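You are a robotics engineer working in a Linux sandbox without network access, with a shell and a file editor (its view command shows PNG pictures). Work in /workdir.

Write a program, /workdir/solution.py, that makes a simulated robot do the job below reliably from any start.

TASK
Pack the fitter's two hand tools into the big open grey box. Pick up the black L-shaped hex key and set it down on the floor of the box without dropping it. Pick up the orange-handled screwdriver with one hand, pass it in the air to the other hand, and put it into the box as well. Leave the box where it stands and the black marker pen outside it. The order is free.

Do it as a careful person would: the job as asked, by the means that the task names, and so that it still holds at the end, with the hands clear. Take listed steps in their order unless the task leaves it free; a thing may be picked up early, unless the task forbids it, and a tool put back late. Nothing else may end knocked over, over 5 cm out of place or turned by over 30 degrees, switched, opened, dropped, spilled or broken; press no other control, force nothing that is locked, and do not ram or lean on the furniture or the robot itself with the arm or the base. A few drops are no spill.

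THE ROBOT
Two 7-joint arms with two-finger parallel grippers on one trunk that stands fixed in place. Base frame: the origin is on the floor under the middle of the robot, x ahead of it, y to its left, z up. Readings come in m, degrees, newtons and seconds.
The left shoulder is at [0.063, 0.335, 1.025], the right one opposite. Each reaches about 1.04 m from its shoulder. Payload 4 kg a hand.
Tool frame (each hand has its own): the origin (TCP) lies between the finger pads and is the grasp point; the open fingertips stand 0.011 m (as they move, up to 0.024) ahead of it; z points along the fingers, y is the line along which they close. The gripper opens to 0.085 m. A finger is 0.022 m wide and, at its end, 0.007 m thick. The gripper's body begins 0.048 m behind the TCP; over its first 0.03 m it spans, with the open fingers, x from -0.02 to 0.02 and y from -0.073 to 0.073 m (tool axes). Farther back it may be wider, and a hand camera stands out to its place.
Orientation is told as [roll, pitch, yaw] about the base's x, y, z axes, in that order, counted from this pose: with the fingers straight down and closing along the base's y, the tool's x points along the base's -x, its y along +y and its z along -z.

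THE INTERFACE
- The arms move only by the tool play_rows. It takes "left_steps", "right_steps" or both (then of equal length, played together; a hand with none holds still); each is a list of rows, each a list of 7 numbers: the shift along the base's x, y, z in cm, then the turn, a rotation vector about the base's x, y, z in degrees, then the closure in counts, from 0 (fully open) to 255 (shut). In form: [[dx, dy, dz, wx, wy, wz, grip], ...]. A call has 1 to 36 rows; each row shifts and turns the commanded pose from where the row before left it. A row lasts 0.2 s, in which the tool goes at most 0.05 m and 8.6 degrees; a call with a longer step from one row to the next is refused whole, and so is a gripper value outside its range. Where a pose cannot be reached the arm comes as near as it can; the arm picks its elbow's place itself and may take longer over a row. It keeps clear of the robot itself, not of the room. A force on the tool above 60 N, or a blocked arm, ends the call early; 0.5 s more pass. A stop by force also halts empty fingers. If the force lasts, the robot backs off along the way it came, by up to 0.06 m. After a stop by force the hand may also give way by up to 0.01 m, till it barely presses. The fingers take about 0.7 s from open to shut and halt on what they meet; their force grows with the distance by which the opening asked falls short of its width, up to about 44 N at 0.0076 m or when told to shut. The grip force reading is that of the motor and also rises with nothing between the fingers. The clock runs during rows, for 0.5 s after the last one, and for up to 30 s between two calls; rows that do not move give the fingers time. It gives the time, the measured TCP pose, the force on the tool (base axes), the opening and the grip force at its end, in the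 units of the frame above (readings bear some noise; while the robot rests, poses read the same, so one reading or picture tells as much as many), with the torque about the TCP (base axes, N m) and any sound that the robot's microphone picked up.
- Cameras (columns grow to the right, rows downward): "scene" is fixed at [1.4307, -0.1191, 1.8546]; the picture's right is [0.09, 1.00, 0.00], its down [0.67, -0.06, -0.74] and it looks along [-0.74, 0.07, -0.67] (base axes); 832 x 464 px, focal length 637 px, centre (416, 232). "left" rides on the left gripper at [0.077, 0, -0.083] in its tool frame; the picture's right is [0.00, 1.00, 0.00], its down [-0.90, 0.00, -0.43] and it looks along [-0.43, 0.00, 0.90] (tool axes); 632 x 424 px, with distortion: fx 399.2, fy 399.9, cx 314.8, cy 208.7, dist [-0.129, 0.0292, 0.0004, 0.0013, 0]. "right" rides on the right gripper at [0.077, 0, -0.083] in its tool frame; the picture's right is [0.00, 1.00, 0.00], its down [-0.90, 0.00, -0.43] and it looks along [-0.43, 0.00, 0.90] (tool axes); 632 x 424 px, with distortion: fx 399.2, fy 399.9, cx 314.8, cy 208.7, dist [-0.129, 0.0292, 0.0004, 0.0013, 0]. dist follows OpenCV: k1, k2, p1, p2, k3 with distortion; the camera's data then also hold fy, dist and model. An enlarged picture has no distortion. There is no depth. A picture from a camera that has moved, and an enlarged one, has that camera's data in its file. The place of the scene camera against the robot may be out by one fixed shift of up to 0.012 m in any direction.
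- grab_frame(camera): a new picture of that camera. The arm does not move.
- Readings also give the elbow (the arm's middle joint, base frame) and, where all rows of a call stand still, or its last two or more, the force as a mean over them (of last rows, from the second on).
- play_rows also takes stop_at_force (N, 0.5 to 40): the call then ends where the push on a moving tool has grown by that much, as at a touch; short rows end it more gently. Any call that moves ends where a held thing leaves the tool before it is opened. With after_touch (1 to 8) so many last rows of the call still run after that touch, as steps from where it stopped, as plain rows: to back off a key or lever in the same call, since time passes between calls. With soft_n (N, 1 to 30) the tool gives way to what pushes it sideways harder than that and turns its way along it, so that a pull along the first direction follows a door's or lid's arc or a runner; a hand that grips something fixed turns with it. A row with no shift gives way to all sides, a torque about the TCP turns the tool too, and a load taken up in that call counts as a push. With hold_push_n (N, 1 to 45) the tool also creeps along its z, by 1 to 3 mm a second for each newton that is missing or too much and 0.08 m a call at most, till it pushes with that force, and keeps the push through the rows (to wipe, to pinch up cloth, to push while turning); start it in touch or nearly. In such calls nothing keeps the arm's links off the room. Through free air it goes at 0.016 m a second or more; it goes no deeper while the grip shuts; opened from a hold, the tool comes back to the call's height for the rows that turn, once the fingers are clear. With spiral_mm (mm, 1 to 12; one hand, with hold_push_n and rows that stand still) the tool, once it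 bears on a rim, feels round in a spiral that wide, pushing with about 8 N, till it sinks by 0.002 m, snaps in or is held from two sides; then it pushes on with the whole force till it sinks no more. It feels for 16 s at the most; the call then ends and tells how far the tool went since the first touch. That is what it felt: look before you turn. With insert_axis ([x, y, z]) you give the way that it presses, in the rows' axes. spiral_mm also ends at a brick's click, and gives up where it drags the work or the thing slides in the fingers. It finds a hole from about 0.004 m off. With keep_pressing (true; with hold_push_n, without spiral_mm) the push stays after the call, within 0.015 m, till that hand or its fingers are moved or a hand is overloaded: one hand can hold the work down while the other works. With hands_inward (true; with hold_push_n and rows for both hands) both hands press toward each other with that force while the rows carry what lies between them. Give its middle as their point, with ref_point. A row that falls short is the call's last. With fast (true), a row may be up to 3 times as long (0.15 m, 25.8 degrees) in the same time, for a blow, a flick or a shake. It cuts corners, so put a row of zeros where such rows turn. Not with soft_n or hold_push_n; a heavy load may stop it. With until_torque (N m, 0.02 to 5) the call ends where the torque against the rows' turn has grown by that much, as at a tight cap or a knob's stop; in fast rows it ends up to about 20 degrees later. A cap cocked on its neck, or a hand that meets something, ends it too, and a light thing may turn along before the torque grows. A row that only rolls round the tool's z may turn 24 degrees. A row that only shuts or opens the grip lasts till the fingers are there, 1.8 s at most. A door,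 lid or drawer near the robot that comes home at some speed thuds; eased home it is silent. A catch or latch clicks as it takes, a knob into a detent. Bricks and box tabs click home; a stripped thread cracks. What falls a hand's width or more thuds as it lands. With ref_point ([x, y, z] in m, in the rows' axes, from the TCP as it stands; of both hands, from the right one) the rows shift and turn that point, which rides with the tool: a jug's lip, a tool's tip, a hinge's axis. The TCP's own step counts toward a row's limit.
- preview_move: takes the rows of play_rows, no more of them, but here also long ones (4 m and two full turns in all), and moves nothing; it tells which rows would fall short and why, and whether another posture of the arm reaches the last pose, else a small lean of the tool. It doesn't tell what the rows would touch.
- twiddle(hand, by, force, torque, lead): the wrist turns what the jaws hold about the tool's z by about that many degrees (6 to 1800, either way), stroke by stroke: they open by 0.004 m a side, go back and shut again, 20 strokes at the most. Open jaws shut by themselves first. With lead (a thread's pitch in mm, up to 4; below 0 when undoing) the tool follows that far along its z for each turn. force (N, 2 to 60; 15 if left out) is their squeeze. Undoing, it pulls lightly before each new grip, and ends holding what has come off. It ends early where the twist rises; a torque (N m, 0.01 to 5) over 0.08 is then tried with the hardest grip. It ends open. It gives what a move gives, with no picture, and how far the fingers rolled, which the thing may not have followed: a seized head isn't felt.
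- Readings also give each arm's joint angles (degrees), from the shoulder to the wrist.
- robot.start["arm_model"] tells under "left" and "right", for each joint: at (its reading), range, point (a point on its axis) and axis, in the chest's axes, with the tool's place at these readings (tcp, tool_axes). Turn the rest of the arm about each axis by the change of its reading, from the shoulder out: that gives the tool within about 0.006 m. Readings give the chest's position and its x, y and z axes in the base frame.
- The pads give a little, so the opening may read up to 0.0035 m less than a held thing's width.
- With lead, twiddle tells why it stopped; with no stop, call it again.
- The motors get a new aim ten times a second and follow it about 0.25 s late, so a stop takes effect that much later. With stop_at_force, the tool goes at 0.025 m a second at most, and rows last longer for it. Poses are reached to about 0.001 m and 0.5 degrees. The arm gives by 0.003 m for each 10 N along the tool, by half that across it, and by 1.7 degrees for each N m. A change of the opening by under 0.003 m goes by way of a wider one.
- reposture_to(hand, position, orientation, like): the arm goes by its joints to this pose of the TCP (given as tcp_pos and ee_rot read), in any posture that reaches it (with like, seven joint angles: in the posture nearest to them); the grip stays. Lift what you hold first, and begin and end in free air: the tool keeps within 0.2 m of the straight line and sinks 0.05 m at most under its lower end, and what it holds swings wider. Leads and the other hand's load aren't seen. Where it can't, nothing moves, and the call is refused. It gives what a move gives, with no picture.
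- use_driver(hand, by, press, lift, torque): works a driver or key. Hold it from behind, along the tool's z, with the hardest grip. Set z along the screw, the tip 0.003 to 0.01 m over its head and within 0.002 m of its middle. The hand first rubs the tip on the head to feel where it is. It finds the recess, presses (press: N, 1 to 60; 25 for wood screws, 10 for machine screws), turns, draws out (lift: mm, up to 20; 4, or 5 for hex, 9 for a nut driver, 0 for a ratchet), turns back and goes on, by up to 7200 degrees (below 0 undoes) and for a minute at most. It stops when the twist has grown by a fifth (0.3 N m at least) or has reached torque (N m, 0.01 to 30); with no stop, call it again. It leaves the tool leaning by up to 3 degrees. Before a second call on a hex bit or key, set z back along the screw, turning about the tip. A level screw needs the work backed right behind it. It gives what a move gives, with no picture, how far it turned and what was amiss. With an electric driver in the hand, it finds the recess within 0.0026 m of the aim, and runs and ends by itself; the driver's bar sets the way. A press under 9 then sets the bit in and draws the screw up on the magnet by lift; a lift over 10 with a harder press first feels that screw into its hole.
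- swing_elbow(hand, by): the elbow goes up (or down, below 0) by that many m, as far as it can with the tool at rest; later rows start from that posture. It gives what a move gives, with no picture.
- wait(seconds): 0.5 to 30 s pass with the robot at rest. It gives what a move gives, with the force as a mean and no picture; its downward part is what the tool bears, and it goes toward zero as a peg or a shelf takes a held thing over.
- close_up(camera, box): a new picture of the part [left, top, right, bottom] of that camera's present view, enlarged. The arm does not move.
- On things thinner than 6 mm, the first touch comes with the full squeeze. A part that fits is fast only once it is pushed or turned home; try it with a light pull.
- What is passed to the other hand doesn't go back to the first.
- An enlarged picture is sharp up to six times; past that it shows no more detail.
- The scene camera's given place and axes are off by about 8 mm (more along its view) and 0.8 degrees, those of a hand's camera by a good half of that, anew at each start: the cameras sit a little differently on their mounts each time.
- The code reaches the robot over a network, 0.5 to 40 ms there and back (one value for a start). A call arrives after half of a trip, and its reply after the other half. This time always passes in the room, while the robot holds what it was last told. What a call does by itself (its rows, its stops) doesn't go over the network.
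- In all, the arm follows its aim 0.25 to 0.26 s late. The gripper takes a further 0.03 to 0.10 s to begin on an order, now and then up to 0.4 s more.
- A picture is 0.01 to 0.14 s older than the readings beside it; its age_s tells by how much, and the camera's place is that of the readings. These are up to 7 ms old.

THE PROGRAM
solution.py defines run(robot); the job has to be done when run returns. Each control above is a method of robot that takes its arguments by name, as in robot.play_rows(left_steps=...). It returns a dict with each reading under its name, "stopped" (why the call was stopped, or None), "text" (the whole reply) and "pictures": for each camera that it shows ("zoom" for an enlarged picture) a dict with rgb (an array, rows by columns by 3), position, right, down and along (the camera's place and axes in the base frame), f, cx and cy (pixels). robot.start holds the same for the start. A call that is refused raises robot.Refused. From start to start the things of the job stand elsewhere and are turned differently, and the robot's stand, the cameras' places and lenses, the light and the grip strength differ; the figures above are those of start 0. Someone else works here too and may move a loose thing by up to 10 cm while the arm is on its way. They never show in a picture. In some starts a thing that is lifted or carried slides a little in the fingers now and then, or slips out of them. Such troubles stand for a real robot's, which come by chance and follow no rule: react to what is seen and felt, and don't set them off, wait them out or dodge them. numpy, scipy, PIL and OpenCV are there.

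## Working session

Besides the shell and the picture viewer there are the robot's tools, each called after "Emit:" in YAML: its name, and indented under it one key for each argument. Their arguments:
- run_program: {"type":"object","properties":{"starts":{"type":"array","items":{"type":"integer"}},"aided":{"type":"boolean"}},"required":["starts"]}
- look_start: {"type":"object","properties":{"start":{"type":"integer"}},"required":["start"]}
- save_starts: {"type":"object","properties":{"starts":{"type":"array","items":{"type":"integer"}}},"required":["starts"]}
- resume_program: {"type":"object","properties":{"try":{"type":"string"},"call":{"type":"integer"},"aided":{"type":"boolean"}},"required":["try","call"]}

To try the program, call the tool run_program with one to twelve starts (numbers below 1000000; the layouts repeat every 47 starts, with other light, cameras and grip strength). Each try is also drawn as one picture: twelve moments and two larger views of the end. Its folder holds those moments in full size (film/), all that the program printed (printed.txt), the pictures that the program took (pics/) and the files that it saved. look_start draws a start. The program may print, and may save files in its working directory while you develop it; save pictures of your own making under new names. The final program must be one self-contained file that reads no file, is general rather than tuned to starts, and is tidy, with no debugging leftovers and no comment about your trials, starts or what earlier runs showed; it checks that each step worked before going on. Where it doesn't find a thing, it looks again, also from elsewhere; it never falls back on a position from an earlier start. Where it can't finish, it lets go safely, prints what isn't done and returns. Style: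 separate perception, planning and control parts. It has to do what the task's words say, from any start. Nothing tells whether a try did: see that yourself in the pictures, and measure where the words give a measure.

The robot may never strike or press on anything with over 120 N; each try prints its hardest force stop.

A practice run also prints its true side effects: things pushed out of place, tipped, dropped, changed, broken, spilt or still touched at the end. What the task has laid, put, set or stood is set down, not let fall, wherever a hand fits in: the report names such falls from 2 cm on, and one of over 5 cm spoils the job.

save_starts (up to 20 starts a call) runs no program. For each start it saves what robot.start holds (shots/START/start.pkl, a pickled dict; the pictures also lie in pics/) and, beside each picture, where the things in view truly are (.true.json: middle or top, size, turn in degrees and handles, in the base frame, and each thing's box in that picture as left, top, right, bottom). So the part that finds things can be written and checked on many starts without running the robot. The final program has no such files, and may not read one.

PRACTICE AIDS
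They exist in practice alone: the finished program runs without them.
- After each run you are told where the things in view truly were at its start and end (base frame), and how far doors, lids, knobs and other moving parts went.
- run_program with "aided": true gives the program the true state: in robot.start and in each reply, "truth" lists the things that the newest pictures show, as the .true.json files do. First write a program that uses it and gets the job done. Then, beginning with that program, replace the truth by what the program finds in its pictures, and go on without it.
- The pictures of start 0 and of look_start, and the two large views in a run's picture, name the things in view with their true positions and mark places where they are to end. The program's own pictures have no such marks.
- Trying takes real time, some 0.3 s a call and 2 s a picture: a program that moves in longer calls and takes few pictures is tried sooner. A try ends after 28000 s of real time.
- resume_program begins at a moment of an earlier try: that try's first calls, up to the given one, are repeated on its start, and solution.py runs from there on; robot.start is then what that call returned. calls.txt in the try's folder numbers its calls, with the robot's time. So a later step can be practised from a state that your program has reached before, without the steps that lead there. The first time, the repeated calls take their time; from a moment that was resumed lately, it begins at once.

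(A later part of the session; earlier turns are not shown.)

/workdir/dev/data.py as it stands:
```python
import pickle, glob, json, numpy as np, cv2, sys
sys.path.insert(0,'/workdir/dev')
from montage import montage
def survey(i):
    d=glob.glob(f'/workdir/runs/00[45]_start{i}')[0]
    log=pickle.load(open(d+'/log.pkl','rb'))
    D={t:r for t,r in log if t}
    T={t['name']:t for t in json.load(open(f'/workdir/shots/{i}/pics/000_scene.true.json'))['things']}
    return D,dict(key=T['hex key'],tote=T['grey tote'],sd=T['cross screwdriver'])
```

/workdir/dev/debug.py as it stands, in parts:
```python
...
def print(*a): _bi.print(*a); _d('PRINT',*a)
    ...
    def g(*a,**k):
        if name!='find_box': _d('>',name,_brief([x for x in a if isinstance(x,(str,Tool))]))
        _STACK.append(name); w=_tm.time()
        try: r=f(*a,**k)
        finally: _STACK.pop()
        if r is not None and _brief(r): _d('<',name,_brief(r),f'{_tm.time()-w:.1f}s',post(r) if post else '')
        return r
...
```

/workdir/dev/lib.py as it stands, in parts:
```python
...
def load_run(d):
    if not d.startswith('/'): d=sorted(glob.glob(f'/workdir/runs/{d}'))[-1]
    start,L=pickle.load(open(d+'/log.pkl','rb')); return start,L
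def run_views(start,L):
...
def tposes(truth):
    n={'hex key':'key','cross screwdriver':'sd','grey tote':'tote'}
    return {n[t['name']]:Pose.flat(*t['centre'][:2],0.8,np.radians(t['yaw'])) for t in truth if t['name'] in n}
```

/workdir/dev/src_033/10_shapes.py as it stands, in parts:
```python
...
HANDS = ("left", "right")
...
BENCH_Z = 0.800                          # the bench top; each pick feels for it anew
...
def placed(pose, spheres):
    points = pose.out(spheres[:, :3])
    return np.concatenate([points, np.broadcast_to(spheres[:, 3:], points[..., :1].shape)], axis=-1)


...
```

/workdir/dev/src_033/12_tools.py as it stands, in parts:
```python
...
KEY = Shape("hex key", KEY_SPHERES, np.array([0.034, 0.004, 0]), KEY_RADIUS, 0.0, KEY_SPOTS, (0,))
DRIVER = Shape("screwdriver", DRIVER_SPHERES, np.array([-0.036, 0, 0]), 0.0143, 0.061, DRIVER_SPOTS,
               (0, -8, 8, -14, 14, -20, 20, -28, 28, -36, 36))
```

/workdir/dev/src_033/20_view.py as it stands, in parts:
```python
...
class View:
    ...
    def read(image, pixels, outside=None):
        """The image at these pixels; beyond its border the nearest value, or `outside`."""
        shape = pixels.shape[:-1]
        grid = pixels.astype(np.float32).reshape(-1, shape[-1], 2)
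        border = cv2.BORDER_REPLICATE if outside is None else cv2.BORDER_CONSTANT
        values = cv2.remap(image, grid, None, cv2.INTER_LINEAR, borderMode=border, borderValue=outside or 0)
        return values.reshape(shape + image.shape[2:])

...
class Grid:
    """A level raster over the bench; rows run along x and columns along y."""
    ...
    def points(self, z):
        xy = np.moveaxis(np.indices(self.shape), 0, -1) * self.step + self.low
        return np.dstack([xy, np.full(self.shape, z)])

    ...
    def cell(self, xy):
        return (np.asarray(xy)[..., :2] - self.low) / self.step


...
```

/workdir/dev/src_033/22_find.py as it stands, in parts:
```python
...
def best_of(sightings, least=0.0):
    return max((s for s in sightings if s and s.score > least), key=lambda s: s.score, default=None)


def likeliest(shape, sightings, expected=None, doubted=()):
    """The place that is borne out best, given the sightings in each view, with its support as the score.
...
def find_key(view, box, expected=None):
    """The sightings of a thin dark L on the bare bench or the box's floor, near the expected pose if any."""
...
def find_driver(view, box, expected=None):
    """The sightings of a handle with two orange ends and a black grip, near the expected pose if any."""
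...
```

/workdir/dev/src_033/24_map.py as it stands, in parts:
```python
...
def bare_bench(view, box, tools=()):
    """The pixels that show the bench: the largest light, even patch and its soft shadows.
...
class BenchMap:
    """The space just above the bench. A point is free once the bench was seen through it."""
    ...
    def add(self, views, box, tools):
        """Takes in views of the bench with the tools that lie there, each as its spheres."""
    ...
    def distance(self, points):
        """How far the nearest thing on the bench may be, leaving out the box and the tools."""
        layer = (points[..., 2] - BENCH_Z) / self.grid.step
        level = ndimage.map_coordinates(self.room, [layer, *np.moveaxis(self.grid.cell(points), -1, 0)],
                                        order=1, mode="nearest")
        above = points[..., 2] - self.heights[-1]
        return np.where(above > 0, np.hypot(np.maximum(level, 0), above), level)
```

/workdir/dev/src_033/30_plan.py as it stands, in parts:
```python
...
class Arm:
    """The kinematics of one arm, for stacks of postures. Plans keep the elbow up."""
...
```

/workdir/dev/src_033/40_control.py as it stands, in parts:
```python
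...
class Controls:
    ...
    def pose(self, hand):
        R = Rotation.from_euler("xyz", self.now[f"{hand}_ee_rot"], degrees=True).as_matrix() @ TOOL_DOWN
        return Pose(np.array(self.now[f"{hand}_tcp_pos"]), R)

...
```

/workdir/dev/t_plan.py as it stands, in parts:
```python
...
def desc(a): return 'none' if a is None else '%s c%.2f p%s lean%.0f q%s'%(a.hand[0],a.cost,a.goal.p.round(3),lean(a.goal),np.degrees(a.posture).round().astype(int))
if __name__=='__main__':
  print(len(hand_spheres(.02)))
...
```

```bash
cd /workdir; cat dev/t_wall.py | head -40; python dev/sum.py '035_*'; grep -n "SEEN screw\|slide\|PRINT\|best_pick" runs/035_start79/dbg.txt | cut -c1-220 | head -70
```

```text
exec(open('/workdir/dev/lib.py').read())
import time,types
s,L=load_run('025_start24')
V=run_views(s,L)
box=Pose.flat(.692,.15,.8,0.)
arms=[Arm(s,h) for h in HANDS]
views=[v for n,c,v,st,_ in V if st[:1]==['survey']][:6]
D=best_of([likeliest(DRIVER,[find_driver(v,box) for v in views])]); K=likeliest(KEY,[find_key(v,box) for v in views])
print(D.pose.p,np.degrees(D.pose.yaw),D.score)
b=BenchMap(); b.add(views,box,[placed(D.pose,DRIVER.spheres),placed(K.pose,KEY.spheres)])
room=Room(b,box)
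def br(w): return '%s c%.1f lean %.0f'%(w.hand,w.cost,np.degrees(np.arccos(min(1,-w.goal.R[2,2]))))
for x,y,yaw in [(.655,-.07,180),(.655,-.06,180),(.655,-.05,180),(.655,-.04,183),(.655,-.03,180),(.62,-.02,180),(.6,-.012,180),(.586,-.008,180),(.62,-.03,0),(.62,-.02,0),(.6,-.06,-150),(.6,-.115,-90),(.6,-.115,90)]:
    l=DRIVER.lying(x,y,np.radians(yaw)); t=time.time()
    p=plan_pick(arms,room,DRIVER,l,lambda *a:0); q=None if p else plan_slide(arms,room,DRIVER,l)
    print(x,y,yaw,p and ('pick',br(p[0]),p[1].point[0]),q and ('slide',br(q[0]),q[1],q[2],'x %.3f'%l.into(q[0].goal.out(np.array([0,0,.02])))[0]),'%.1fs'%(time.time()-t))
035_start126: [l0.70/l24/0.036]; pick K; still 0.62/1.2; box 0.97 0.1; put l c0.17 l24; !Setback: no way for the fingers to get at the screwdriver.; search S; !Setback: no way for the fingers to get at the screwdriver.; search S; !Setback: no way for the fingers to get at the screwdriver.; search S; !Setback: no way for the fingers to get at the screwdriver.; search S; !Setback: no way for the fingers to get at the screwdriver.; search S; !Setback: no way for the fingers to get at the screwdriver.; search S; slide S; search S; !Setback: no way for the fingers to get at the screwdriver.; search S; !Setback: no way for the fingers to get at the screwdriver.; search S; slide S; search S; [r0.15/l8/-0.016]; pick S; still 0.87/0.8; held 0.82/5.0/-2.1; box 0.95 0.1; put l c1.17 l0; box 0.94 0.4
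035_start32: [l0.70/l24/0.036]; pick K; still 0.62/0.5; box 0.62 0.2; put l c0.17 l24; !Setback: no way for the fingers to get at the screwdriver.; search S; slide S; !!#57 tstopped in row 3 (right hand): the held thing left the tool; the commanded pose is now the measured one; search S; slide S; search S; [r0.21/l0/-0.069]; pick S; still 0.89/0.8; held 0.85/2.1/0.8; box 0.60 0.4; put l c1.34 l10; box 0.63 0.3
035_start79: [l0.70/l24/0.036]; pick K; still 0.65/0.9; box 0.80 0.1; put l c0.17 l24; !Setback: no way for the fingers to get at the screwdriver.; search S; !Setback: no way for the fingers to get at the screwdriver.; search S; slide S; search S; !Setback: no way for the fingers to get at the screwdriver.; !Setback: no way for the fingers to get at the screwdriver.; search S; !Setback: no way for the fingers to get at the screwdriver.; search S; !Setback: no way for the fingers to get at the screwdriver.; search S; !Setback: no way for the fingers to get at the screwdriver.; search S; !Setback: no way for the fingers to get at the screwdriver.; search S; !Setback: no way for the fingers to get at the screwdriver.; search S; !Setback: no way for the fingers to get at the screwdriver.; search S; !Setback: no way for the fingers to get at the screwdriver.; search S; !Setback: no way for the fingers to get at the screwdriver.; box 0.90 0.3; !Not done: the screwdriver isn't packed.
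33:   SEEN screwdriver [0.0, 0.0, 0.0, 0.87, 0.83, 0.86] S([ 0.7517 -0.284   0.8121] yaw 86.3 z1 sc 0.78) err mm [ 0.7  0.  -2.9] true yaw 87.0 tilt 0
35: > best_pick hex key
36: < best_pick A(left c0.70 [ 0.5635 -0.2705  0.8268] lean 24 q[ 56  52   0  53  14  54 -36]) (0.036, 0, 0) 1.2s 
70: > best_pick screwdriver
72: PRINT Setback: no way for the fingers to get at the screwdriver.
78:   SEEN screwdriver [0.87] S([ 0.7517 -0.2842  0.8121] yaw 86.2 z1 sc 0.18) err mm [ 0.7 -0.2 -2.9] true yaw 87.0 tilt 0
82:   SEEN screwdriver [0.87, 0.86] S([ 0.7517 -0.2842  0.8121] yaw 86.2 z1 sc 0.28) err mm [ 0.7 -0.2 -2.9] true yaw 87.0 tilt 0
83:   SEEN screwdriver [0.87, 0.86] S([ 0.7517 -0.2842  0.8121] yaw 86.2 z1 sc 0.28) err mm [ 0.7 -0.2 -2.9] true yaw 87.0 tilt 0
85: > best_pick screwdriver
87: PRINT Setback: no way for the fingers to get at the screwdriver.
91:   SEEN screwdriver [0.86] S([ 0.7517 -0.2844  0.8121] yaw 86.2 z1 sc 0.07) err mm [ 0.7 -0.4 -2.9] true yaw 87.0 tilt 0
94:   SEEN screwdriver [0.86, 0.87] S([ 0.7519 -0.2843  0.8121] yaw 86.2 z1 sc 0.12) err mm [ 0.9 -0.3 -2.9] true yaw 87.0 tilt 0
99:   SEEN screwdriver [0.86, 0.87, 0.0] S([ 0.7519 -0.2843  0.8121] yaw 86.2 z1 sc 0.12) err mm [ 0.9 -0.3 -2.9] true yaw 87.0 tilt 0
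102:   SEEN screwdriver [0.86, 0.87, 0.0, 0.0] S([ 0.7519 -0.2843  0.8121] yaw 86.2 z1 sc 0.12) err mm [ 0.9 -0.3 -2.9] true yaw 87.0 tilt 0
106:   SEEN screwdriver [0.86, 0.87, 0.0, 0.0, 0.0] S([ 0.7519 -0.2843  0.8121] yaw 86.2 z1 sc 0.12) err mm [ 0.9 -0.3 -2.9] true yaw 87.0 tilt 0
109:   SEEN screwdriver [0.86, 0.87, 0.0, 0.0, 0.0, 0.0] S([ 0.7519 -0.2843  0.8121] yaw 86.2 z1 sc 0.12) err mm [ 0.9 -0.3 -2.9] true yaw 87.0 tilt 0
112:   SEEN screwdriver [0.86, 0.87, 0.0, 0.0, 0.0, 0.0, 0.88] S([ 0.7518 -0.2838  0.8121] yaw 86.2 z1 sc 0.16) err mm [ 0.8  0.2 -2.9] true yaw 87.0 tilt 0
115:   SEEN screwdriver [0.86, 0.87, 0.0, 0.0, 0.0, 0.0, 0.88, 0.83] S([ 0.7518 -0.2838  0.8121] yaw 86.2 z1 sc 0.20) err mm [ 0.8  0.2 -2.9] true yaw 87.0 tilt 0
116:   SEEN screwdriver [0.86, 0.87, 0.0, 0.0, 0.0, 0.0, 0.88, 0.83] S([ 0.7518 -0.2838  0.8121] yaw 86.2 z1 sc 0.20) err mm [ 0.8  0.2 -2.9] true yaw 87.0 tilt 0
118: > best_pick screwdriver
119: > slide screwdriver
123:   SEEN screwdriver [0.83] S([ 0.7515 -0.2856  0.8121] yaw 86.7 z1 sc 0.39) err mm [ 0.5 -1.6 -2.9] true yaw 87.0 tilt 0
138:   SEEN screwdriver [0.84] S([ 0.7578 -0.285   0.8121] yaw 81.0 z1 sc 0.25) err mm [-0.2 -0.  -2.9] true yaw 80.0 tilt 22
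139:   SEEN screwdriver [0.84] S([ 0.7578 -0.285   0.8121] yaw 81.0 z1 sc 0.40) err mm [-0.2 -0.  -2.9] true yaw 80.0 tilt 22
141: > best_pick screwdriver
143: PRINT Setback: no way for the fingers to get at the screwdriver.
166:   SEEN screwdriver [0.0, 0.0, 0.0, 0.87, 0.81, 0.82] S([ 0.7579 -0.2847  0.8121] yaw 80.8 z1 sc 0.35) err mm [-0.1  0.3 -2.9] true yaw 80.0 tilt 22
168: > best_pick screwdriver
170: PRINT Setback: no way for the fingers to get at the screwdriver.
175:   SEEN screwdriver [0.87] S([ 0.7575 -0.2849  0.8121] yaw 80.9 z1 sc 0.08) err mm [-0.5  0.1 -2.9] true yaw 80.0 tilt 22
179:   SEEN screwdriver [0.87, 0.87] S([ 0.7579 -0.2851  0.8121] yaw 80.9 z1 sc 0.12) err mm [-0.1 -0.1 -2.9] true yaw 80.0 tilt 22
184:   SEEN screwdriver [0.87, 0.87, 0.0] S([ 0.7579 -0.2851  0.8121] yaw 80.9 z1 sc 0.12) err mm [-0.1 -0.1 -2.9] true yaw 80.0 tilt 22
190:   SEEN screwdriver [0.87, 0.87, 0.0, 0.0] S([ 0.7579 -0.2851  0.8121] yaw 80.9 z1 sc 0.12) err mm [-0.1 -0.1 -2.9] true yaw 80.0 tilt 22
194:   SEEN screwdriver [0.87, 0.87, 0.0, 0.0, 0.0] S([ 0.7579 -0.2851  0.8121] yaw 80.9 z1 sc 0.12) err mm [-0.1 -0.1 -2.9] true yaw 80.0 tilt 22
197:   SEEN screwdriver [0.87, 0.87, 0.0, 0.0, 0.0, 0.0] S([ 0.7579 -0.2851  0.8121] yaw 80.9 z1 sc 0.12) err mm [-0.1 -0.1 -2.9] true yaw 80.0 tilt 22
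200:   SEEN screwdriver [0.87, 0.87, 0.0, 0.0, 0.0, 0.0, 0.87] S([ 0.7579 -0.2851  0.8121] yaw 80.9 z1 sc 0.16) err mm [-0.1 -0.1 -2.9] true yaw 80.0 tilt 22
203:   SEEN screwdriver [0.87, 0.87, 0.0, 0.0, 0.0, 0.0, 0.87, 0.82] S([ 0.7579 -0.2851  0.8121] yaw 80.9 z1 sc 0.20) err mm [-0.1 -0.1 -2.9] true yaw 80.0 tilt 22
206:   SEEN screwdriver [0.87, 0.87, 0.0, 0.0, 0.0, 0.0, 0.87, 0.82, 0.82] S([ 0.7579 -0.2851  0.8121] yaw 80.9 z1 sc 0.23) err mm [-0.1 -0.1 -2.9] true yaw 80.0 tilt 22
207:   SEEN screwdriver [0.87, 0.87, 0.0, 0.0, 0.0, 0.0, 0.87, 0.82, 0.82] S([ 0.7579 -0.2851  0.8121] yaw 80.9 z1 sc 0.23) err mm [-0.1 -0.1 -2.9] true yaw 80.0 tilt 22
209: > best_pick screwdriver
211: PRINT Setback: no way for the fingers to get at the screwdriver.
215:   SEEN screwdriver [0.86] S([ 0.7577 -0.2852  0.8121] yaw 80.9 z1 sc 0.04) err mm [-0.3 -0.2 -2.9] true yaw 80.0 tilt 22
219:   SEEN screwdriver [0.86, 0.87] S([ 0.7582 -0.2851  0.8121] yaw 81.0 z1 sc 0.05) err mm [ 0.2 -0.1 -2.9] true yaw 80.0 tilt 22
224:   SEEN screwdriver [0.86, 0.87, 0.0] S([ 0.7582 -0.2851  0.8121] yaw 81.0 z1 sc 0.05) err mm [ 0.2 -0.1 -2.9] true yaw 80.0 tilt 22
228:   SEEN screwdriver [0.86, 0.87, 0.0, 0.0] S([ 0.7582 -0.2851  0.8121] yaw 81.0 z1 sc 0.05) err mm [ 0.2 -0.1 -2.9] true yaw 80.0 tilt 22
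232:   SEEN screwdriver [0.86, 0.87, 0.0, 0.0, 0.0] S([ 0.7582 -0.2851  0.8121] yaw 81.0 z1 sc 0.05) err mm [ 0.2 -0.1 -2.9] true yaw 80.0 tilt 22
236:   SEEN screwdriver [0.86, 0.87, 0.0, 0.0, 0.0, 0.0] S([ 0.7582 -0.2851  0.8121] yaw 81.0 z1 sc 0.05) err mm [ 0.2 -0.1 -2.9] true yaw 80.0 tilt 22
239:   SEEN screwdriver [0.86, 0.87, 0.0, 0.0, 0.0, 0.0, 0.87] S([ 0.7581 -0.2844  0.8121] yaw 80.7 z1 sc 0.07) err mm [ 0.1  0.6 -2.9] true yaw 80.0 tilt 22
242:   SEEN screwdriver [0.86, 0.87, 0.0, 0.0, 0.0, 0.0, 0.87, 0.82] S([ 0.7581 -0.2844  0.8121] yaw 80.7 z1 sc 0.08) err mm [ 0.1  0.6 -2.9] true yaw 80.0 tilt 22
245:   SEEN screwdriver [0.86, 0.87, 0.0, 0.0, 0.0, 0.0, 0.87, 0.82, 0.82] S([ 0.7581 -0.2844  0.8121] yaw 80.7 z1 sc 0.10) err mm [ 0.1  0.6 -2.9] true yaw 80.0 tilt 22
248:   SEEN screwdriver [0.86, 0.87, 0.0, 0.0, 0.0, 0.0, 0.87, 0.82, 0.82, 0.82] S([ 0.7581 -0.2844  0.8121] yaw 80.7 z1 sc 0.11) err mm [ 0.1  0.6 -2.9] true yaw 80.0 tilt 22
252:   SEEN screwdriver [0.86, 0.87, 0.0, 0.0, 0.0, 0.0, 0.87, 0.82, 0.82, 0.82, 0.0] S([ 0.7581 -0.2844  0.8121] yaw 80.7 z1 sc 0.11) err mm [ 0.1  0.6 -2.9] true yaw 80.0 tilt 22
256:   SEEN screwdriver [0.86, 0.87, 0.0, 0.0, 0.0, 0.0, 0.87, 0.82, 0.82, 0.82, 0.0, 0.0] S([ 0.7581 -0.2844  0.8121] yaw 80.7 z1 sc 0.11) err mm [ 0.1  0.6 -2.9] true yaw 80.0 tilt 22
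259:   SEEN screwdriver [0.86, 0.87, 0.0, 0.0, 0.0, 0.0, 0.87, 0.82, 0.82, 0.82, 0.0, 0.0, 0.0] S([ 0.7581 -0.2844  0.8121] yaw 80.7 z1 sc 0.11) err mm [ 0.1  0.6 -2.9] true yaw 80.0 tilt 22
260:   SEEN screwdriver [0.86, 0.87, 0.0, 0.0, 0.0, 0.0, 0.87, 0.82, 0.82, 0.82, 0.0, 0.0, 0.0] S([ 0.7581 -0.2844  0.8121] yaw 80.7 z1 sc 0.11) err mm [ 0.1  0.6 -2.9] true yaw 80.0 tilt 22
262: > best_pick screwdriver
264: PRINT Setback: no way for the fingers to get at the screwdriver.
287:   SEEN screwdriver [0.0, 0.0, 0.0, 0.87, 0.82, 0.81] S([ 0.7577 -0.2846  0.8121] yaw 80.8 z1 sc 0.03) err mm [-0.3  0.4 -2.9] true yaw 80.0 tilt 22
292:   SEEN screwdriver [0.86] S([ 0.7578 -0.285   0.8121] yaw 80.9 z1 sc 0.02) err mm [-0.2 -0.  -2.9] true yaw 80.0 tilt 22
296:   SEEN screwdriver [0.86, 0.87] S([ 0.758  -0.285   0.8121] yaw 80.9 z1 sc 0.03) err mm [-0.   0.  -2.9] true yaw 80.0 tilt 22
301:   SEEN screwdriver [0.86, 0.87, 0.0] S([ 0.758  -0.285   0.8121] yaw 80.9 z1 sc 0.03) err mm [-0.   0.  -2.9] true yaw 80.0 tilt 22
304:   SEEN screwdriver [0.86, 0.87, 0.0, 0.0] S([ 0.758  -0.285   0.8121] yaw 80.9 z1 sc 0.03) err mm [-0.   0.  -2.9] true yaw 80.0 tilt 22
308:   SEEN screwdriver [0.86, 0.87, 0.0, 0.0, 0.0] S([ 0.758  -0.285   0.8121] yaw 80.9 z1 sc 0.03) err mm [-0.   0.  -2.9] true yaw 80.0 tilt 22
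311:   SEEN screwdriver [0.86, 0.87, 0.0, 0.0, 0.0, 0.0] S([ 0.758  -0.285   0.8121] yaw 80.9 z1 sc 0.03) err mm [-0.   0.  -2.9] true yaw 80.0 tilt 22
314:   SEEN screwdriver [0.86, 0.87, 0.0, 0.0, 0.0, 0.0, 0.87] S([ 0.758  -0.2847  0.8121] yaw 80.7 z1 sc 0.03) err mm [ 0.   0.3 -2.9] true yaw 80.0 tilt 22
317:   SEEN screwdriver [0.86, 0.87, 0.0, 0.0, 0.0, 0.0, 0.87, 0.82] S([ 0.758  -0.2847  0.8121] yaw 80.7 z1 sc 0.04) err mm [ 0.   0.3 -2.9] true yaw 80.0 tilt 22
320:   SEEN screwdriver [0.86, 0.87, 0.0, 0.0, 0.0, 0.0, 0.87, 0.82, 0.82] S([ 0.758  -0.2847  0.8121] yaw 80.7 z1 sc 0.04) err mm [ 0.   0.3 -2.9] true yaw 80.0 tilt 22
323:   SEEN screwdriver [0.86, 0.87, 0.0, 0.0, 0.0, 0.0, 0.87, 0.82, 0.82, 0.82] S([ 0.758  -0.2847  0.8121] yaw 80.7 z1 sc 0.05) err mm [ 0.   0.3 -2.9] true yaw 80.0 tilt 22
327:   SEEN screwdriver [0.86, 0.87, 0.0, 0.0, 0.0, 0.0, 0.87, 0.82, 0.82, 0.82, 0.0] S([ 0.758  -0.2847  0.8121] yaw 80.7 z1 sc 0.05) err mm [ 0.   0.3 -2.9] true yaw 80.0 tilt 22
331:   SEEN screwdriver [0.86, 0.87, 0.0, 0.0, 0.0, 0.0, 0.87, 0.82, 0.82, 0.82, 0.0, 0.0] S([ 0.758  -0.2847  0.8121] yaw 80.7 z1 sc 0.05) err mm [ 0.   0.3 -2.9] true yaw 80.0 tilt 22
```

```bash
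cd /workdir; cat src/20_view.py; cat > /tmp/tt.py <<'E'
exec(open('/workdir/dev/lib.py').read())
start,L=load_run('035_start79')
for t in start['truth']: print(t)
E
python /tmp/tt.py
```

```text
# =====================================================================================
# Perception
# =====================================================================================

class View:
    """One picture with its camera; `mount` corrects the camera's given place and axes."""

    def __init__(self, picture, camera, mount=np.zeros(6), tool=None, gap=FULL_GAP):
        self.picture, self.camera, self.tool, self.gap = picture, camera, tool, gap
        self.rgb = np.asarray(picture["rgb"], np.float32)
        self.grey = self.rgb.mean(axis=2)
        axes = Rotation.from_matrix(np.transpose([picture[k] for k in ("right", "down", "along")]))
        self.given = Pose(np.asarray(picture["position"], float), axes.as_matrix())
        self.focal = np.array([picture["f"], picture.get("fy") or picture["f"]])
        self.centre = np.array([picture["cx"], picture["cy"]])
        self.dist = np.zeros(5) if picture.get("dist") is None else np.asarray(picture["dist"], float)
        self.set_mount(mount)

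    def set_mount(self, mount):
        self.pose = self.given.nudged(mount)
        self.open = np.ones(self.grey.shape, np.uint8)
        if self.tool is not None:
            self.hide(self.tool, hand_blocks(self.gap)[:-4])

    def hide(self, tool, blocks):
        """Marks what these blocks of a hand cover as not to be used."""
        for block in blocks:
            self.open[self.covered(tool.out(block_corners(block)))] = 0

    def covered(self, points, border=9):
        """The pixels in the hull of these points, or within a few of it."""
        mask = np.zeros(self.grey.shape, np.uint8)
        ahead = points[self.pose.into(points)[:, 2] > 0.005]
        if len(ahead):
            hull = cv2.convexHull(np.round(self.project(ahead)).astype(np.int32))
            cv2.fillConvexPoly(mask, hull, 1)
            cv2.polylines(mask, [hull], True, 1, border)
        return mask > 0

    def project(self, points, pose=None):
        local = (pose or self.pose).into(points)
        x, y = np.moveaxis(local[..., :2] / np.maximum(local[..., 2:], 1e-4), -1, 0)
        k1, k2, p1, p2, k3 = self.dist
        x, y = np.clip(x, -4, 4), np.clip(y, -4, 4)
        r2 = np.minimum(x * x + y * y, 1.6)
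        radial = 1 + r2 * (k1 + r2 * (k2 + r2 * k3))
        bent = np.stack([x * radial + 2 * p1 * x * y + p2 * (r2 + 2 * x * x),
                         y * radial + 2 * p2 * x * y + p1 * (r2 + 2 * y * y)], -1)
        return np.where(local[..., 2:] > 1e-4, bent * self.focal + self.centre, -1e4)

    def rays(self, pixels):
        flat = ((np.asarray(pixels, float) - self.centre) / self.focal).reshape(-1, 1, 2)
        straight = cv2.undistortPoints(flat, np.eye(3), self.dist)[:, 0]
        return unit(np.c_[straight, np.ones(len(straight))]) @ self.pose.R.T

    @staticmethod
    def read(image, pixels, outside=None):
        """The image at these pixels; beyond its border the nearest value, or `outside`."""
        shape = pixels.shape[:-1]
        grid = pixels.astype(np.float32).reshape(-1, shape[-1], 2)
        border = cv2.BORDER_REPLICATE if outside is None else cv2.BORDER_CONSTANT
        values = cv2.remap(image, grid, None, cv2.INTER_LINEAR, borderMode=border, borderValue=outside or 0)
        return values.reshape(shape + image.shape[2:])

    def sees(self, pixels):
        return self.read(self.open * np.uint8(255), pixels, 0) == 255


class Grid:
    """A level raster over the bench; rows run along x and columns along y."""

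    def __init__(self, low, high, step):
        self.low, self.step = np.asarray(low, float)[:2], step
        self.shape = tuple(np.ceil((np.asarray(high)[:2] - self.low) / step).astype(int) + 1)

    def points(self, z):
        xy = np.moveaxis(np.indices(self.shape), 0, -1) * self.step + self.low
        return np.dstack([xy, np.full(self.shape, z)])

    def place(self, cell):
        return self.low + np.asarray(cell) * self.step

    def cell(self, xy):
        return (np.asarray(xy)[..., :2] - self.low) / self.step


def disc(size):
    return cv2.getStructuringElement(cv2.MORPH_ELLIPSE, (size, size))


def find_edges(view, image, pixels, normals, signs, reach):
    """Searches along each normal for the strongest step in brightness.

    A sign of 1 asks for a step up, -1 for a step down and 0 for either.
    Returns the pixels of the steps and their strengths, which are zero where none is seen.
    """
    steps = np.arange(-reach, reach + 0.01, 0.25)
    lines = pixels[:, None] + steps[:, None] * normals[:, None]
    slope = ndimage.gaussian_filter1d(view.read(image, lines), 3.0, axis=1, order=1, mode="nearest") * 4
    slope = np.where(signs[:, None] == 0, np.abs(slope), slope * signs[:, None])
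    best = np.argmax(slope * (1 - 0.5 * (steps / reach) ** 2), axis=1)
    rows = np.arange(len(pixels))
    for _ in range(4):
        around = np.clip(best[:, None] + [-1, 0, 1], 0, len(steps) - 1)
        best = around[rows, np.argmax(slope[rows[:, None], around], axis=1)]
    found = lines[rows, best]
    inside = np.all((found > 2) & (found < np.array(image.shape[::-1]) - 3), axis=1)
    return found, slope[rows, best] * (inside & (best > 0) & (best < len(steps) - 1))


def outline_normals(view, points, tangents, outward, pose=None):
    """The pixels of points on an outline and the unit normals there, pointing outward."""
    pixels = view.project(points, pose)
    along = unit(view.project(points + 1e-4 * tangents, pose) - pixels + 1e-9)
    normals = np.c_[along[:, 1], -along[:, 0]]
    side = np.sum(normals * (view.project(points + 1e-4 * outward, pose) - pixels), axis=1)
    return pixels, normals * np.where(side < 0, -1, 1)[:, None]


def pad_outline(gap):
    """The edges of the two pads that the hand's camera sees against the background."""
    corner = np.array([0, gap / 2, tip_reach(gap)])
    edges = [((0.007, -0.00049, 0), (-0.006, -0.00042, 0), (0, -1, 0), 12),
             ((-0.011, 0.00009, -0.005), (-0.011, 0.00009, -0.028), (0, -1, 0), 16),
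             ((0.010, 0.0015, -0.0008), (0.010, 0.0055, -0.0008), (0, 0, 1), 10),
             ((0.011, 0.0066, -0.004), (0.011, 0.0066, -0.007), (0, 1, 0), 4)]
    rows = [np.array([corner + point, unit(np.subtract(b, a)), outward]) * (1, side, 1)
            for a, b, outward, count in edges for point in np.linspace(a, b, count) for side in (-1, 1)]
    return np.swapaxes(rows, 0, 1)


def calibrate_mount(views):
    """Finds how a hand's camera really sits, from where its open fingers appear in its pictures.

    The brightest value of each pixel over the views leaves the dark fingers on a light ground.
    Returns the correction of the camera's pose, or None if the fingers' edges aren't clear.
    """
    view = views[0]
    image = np.max([v.grey for v in views], axis=0)
    points, tangents, outward = pad_outline(view.gap)
    points, tangents, outward = view.tool.out(points), tangents @ view.tool.R.T, outward @ view.tool.R.T
    spread = np.array([0.003, 0.003, 0.006, 0.005, 0.005, 0.005])

    pixels, normals = outline_normals(view, points, tangents, outward, view.given)
    trials = np.arange(-0.012, 0.0121, 0.0008)
    shifts = np.transpose(combinations(trials, trials, np.arange(-0.02, 0.0201, 0.002)))

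    def contrast(some):
        moved = view.project(points - (some @ view.given.R.T)[:, None], view.given)
        outer, inner = (view.read(image, moved + 3 * side * normals) for side in (1, -1))
        return np.mean((outer - inner) / (outer + inner + 10), axis=1)

    mount = np.r_[shifts[np.argmax([contrast(some) for some in np.split(shifts, len(trials))])], 0, 0, 0]
    for reach in (7, 4, 3):
        pixels, normals = outline_normals(view, points, tangents, outward, view.given.nudged(mount))
        found, strength = find_edges(view, image, pixels, normals, np.ones(len(pixels)), reach)
        clear = strength > 4

        def misfit(scaled):
            off = view.project(points, view.given.nudged(scaled * spread)) - found
            return np.r_[np.sum(off * normals, axis=1) * clear, scaled]

        fit = optimize.least_squares(misfit, mount / spread, loss="soft_l1")
        mount = fit.x * spread
    agree = clear & (np.abs(fit.fun[:-6]) < 1.0)
    return mount if agree.mean() > 0.6 else None


{'name': 'hex key', 'centre': [0.566, -0.289, 0.802], 'size': [0.095, 0.036, 0.005], 'yaw': 154.0, 'tilt': 0, 'foot_top_z': [0.8, 0.805], 'handles': [[0.581, -0.28, 0.802]]}
{'name': 'grey tote', 'centre': [0.8, 0.188, 0.89], 'size': [0.4, 0.3, 0.18], 'yaw': 0.0, 'tilt': 0, 'foot_top_z': [0.8, 0.98]}
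{'name': 'cross screwdriver', 'centre': [0.751, -0.284, 0.815], 'size': [0.204, 0.034, 0.031], 'yaw': 87.0, 'tilt': 0, 'foot_top_z': [0.8, 0.831], 'handles': [[0.748, -0.34, 0.815]]}
```

```bash
cd /workdir; cat > dev/t_32.py <<'E'
exec(open('/workdir/dev/lib.py').read())
import time,sys
def state(run,extra=False):
    s,L=load_run(run)
    V=run_views(s,L)
    T=tposes(s['truth']); box=T['tote']
    arms=[Arm(s,h) for h in HANDS]
    views=[v for n,c,v,st,_ in V if st[:1]==['survey']][:6]
    D=best_of([likeliest(DRIVER,[find_driver(v,box) for v in views])]); K=likeliest(KEY,[find_key(v,box) for v in views])
    b=BenchMap(); b.add(views,box,[placed(D.pose,DRIVER.spheres),placed(K.pose,KEY.spheres)])
    return s,L,V,box,arms,views,D,K,b
def br(w): return '%s c%.1f lean %.0f'%(w.hand,w.cost,np.degrees(np.arccos(min(1,-w.goal.R[2,2]))))
def draw(b,tools,name,c=(.75,-.28),r=.2):
    ims=[]
    for z in (0,.012,.024,.04,.06,.08):
        k=int(round(z/.004)); g=Grid((c[0]-r,c[1]-r),(c[0]+r,c[1]+r),.001)
        d=b.distance(g.points(BENCH_Z+z)); im=np.dstack([np.clip(d/.03,0,1)*200+55*(d>0.0005)]*3).astype(np.uint8).copy()
        for sp in tools:
            for p in sp: cv2.circle(im,tuple(np.round(g.cell(p[:3])[::-1]).astype(int).tolist()),int(p[3]*1000),(0,0,255),1)
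        im=im[::-1,::-1].copy(); cv2.putText(im,str(z),(5,20),0,.6,(255,0,0),2); ims.append(im)
    cv2.imwrite(name,np.vstack([np.hstack(ims[:3]),np.hstack(ims[3:])]))
if __name__=='__main__':
    s,L,V,box,arms,views,D,K,b=state(sys.argv[1])
    draw(b,[placed(D.pose,DRIVER.spheres)],'/tmp/map32.png')
    ims=[]
    for v in views[3:6]:
        m=bare_bench(v,box,[placed(D.pose,DRIVER.spheres)]); im=v.rgb.copy(); im[m]=im[m]*.6+np.array([0,100,0]); ims.append(np.vstack([v.rgb,im])[...,::-1]); print(v.pose.p)
    cv2.imwrite('/tmp/v32.png',np.hstack(ims))
E
python dev/t_32.py 035_start79
```

```text
[ 0.725 -0.401  1.222]
[ 0.724 -0.123  1.221]
[ 0.584 -0.252  1.222][ WARN:0@21.385] global loadsave.cpp:1063 imwrite_ Unsupported depth image for selected encoder is fallbacked to CV_8U.
```

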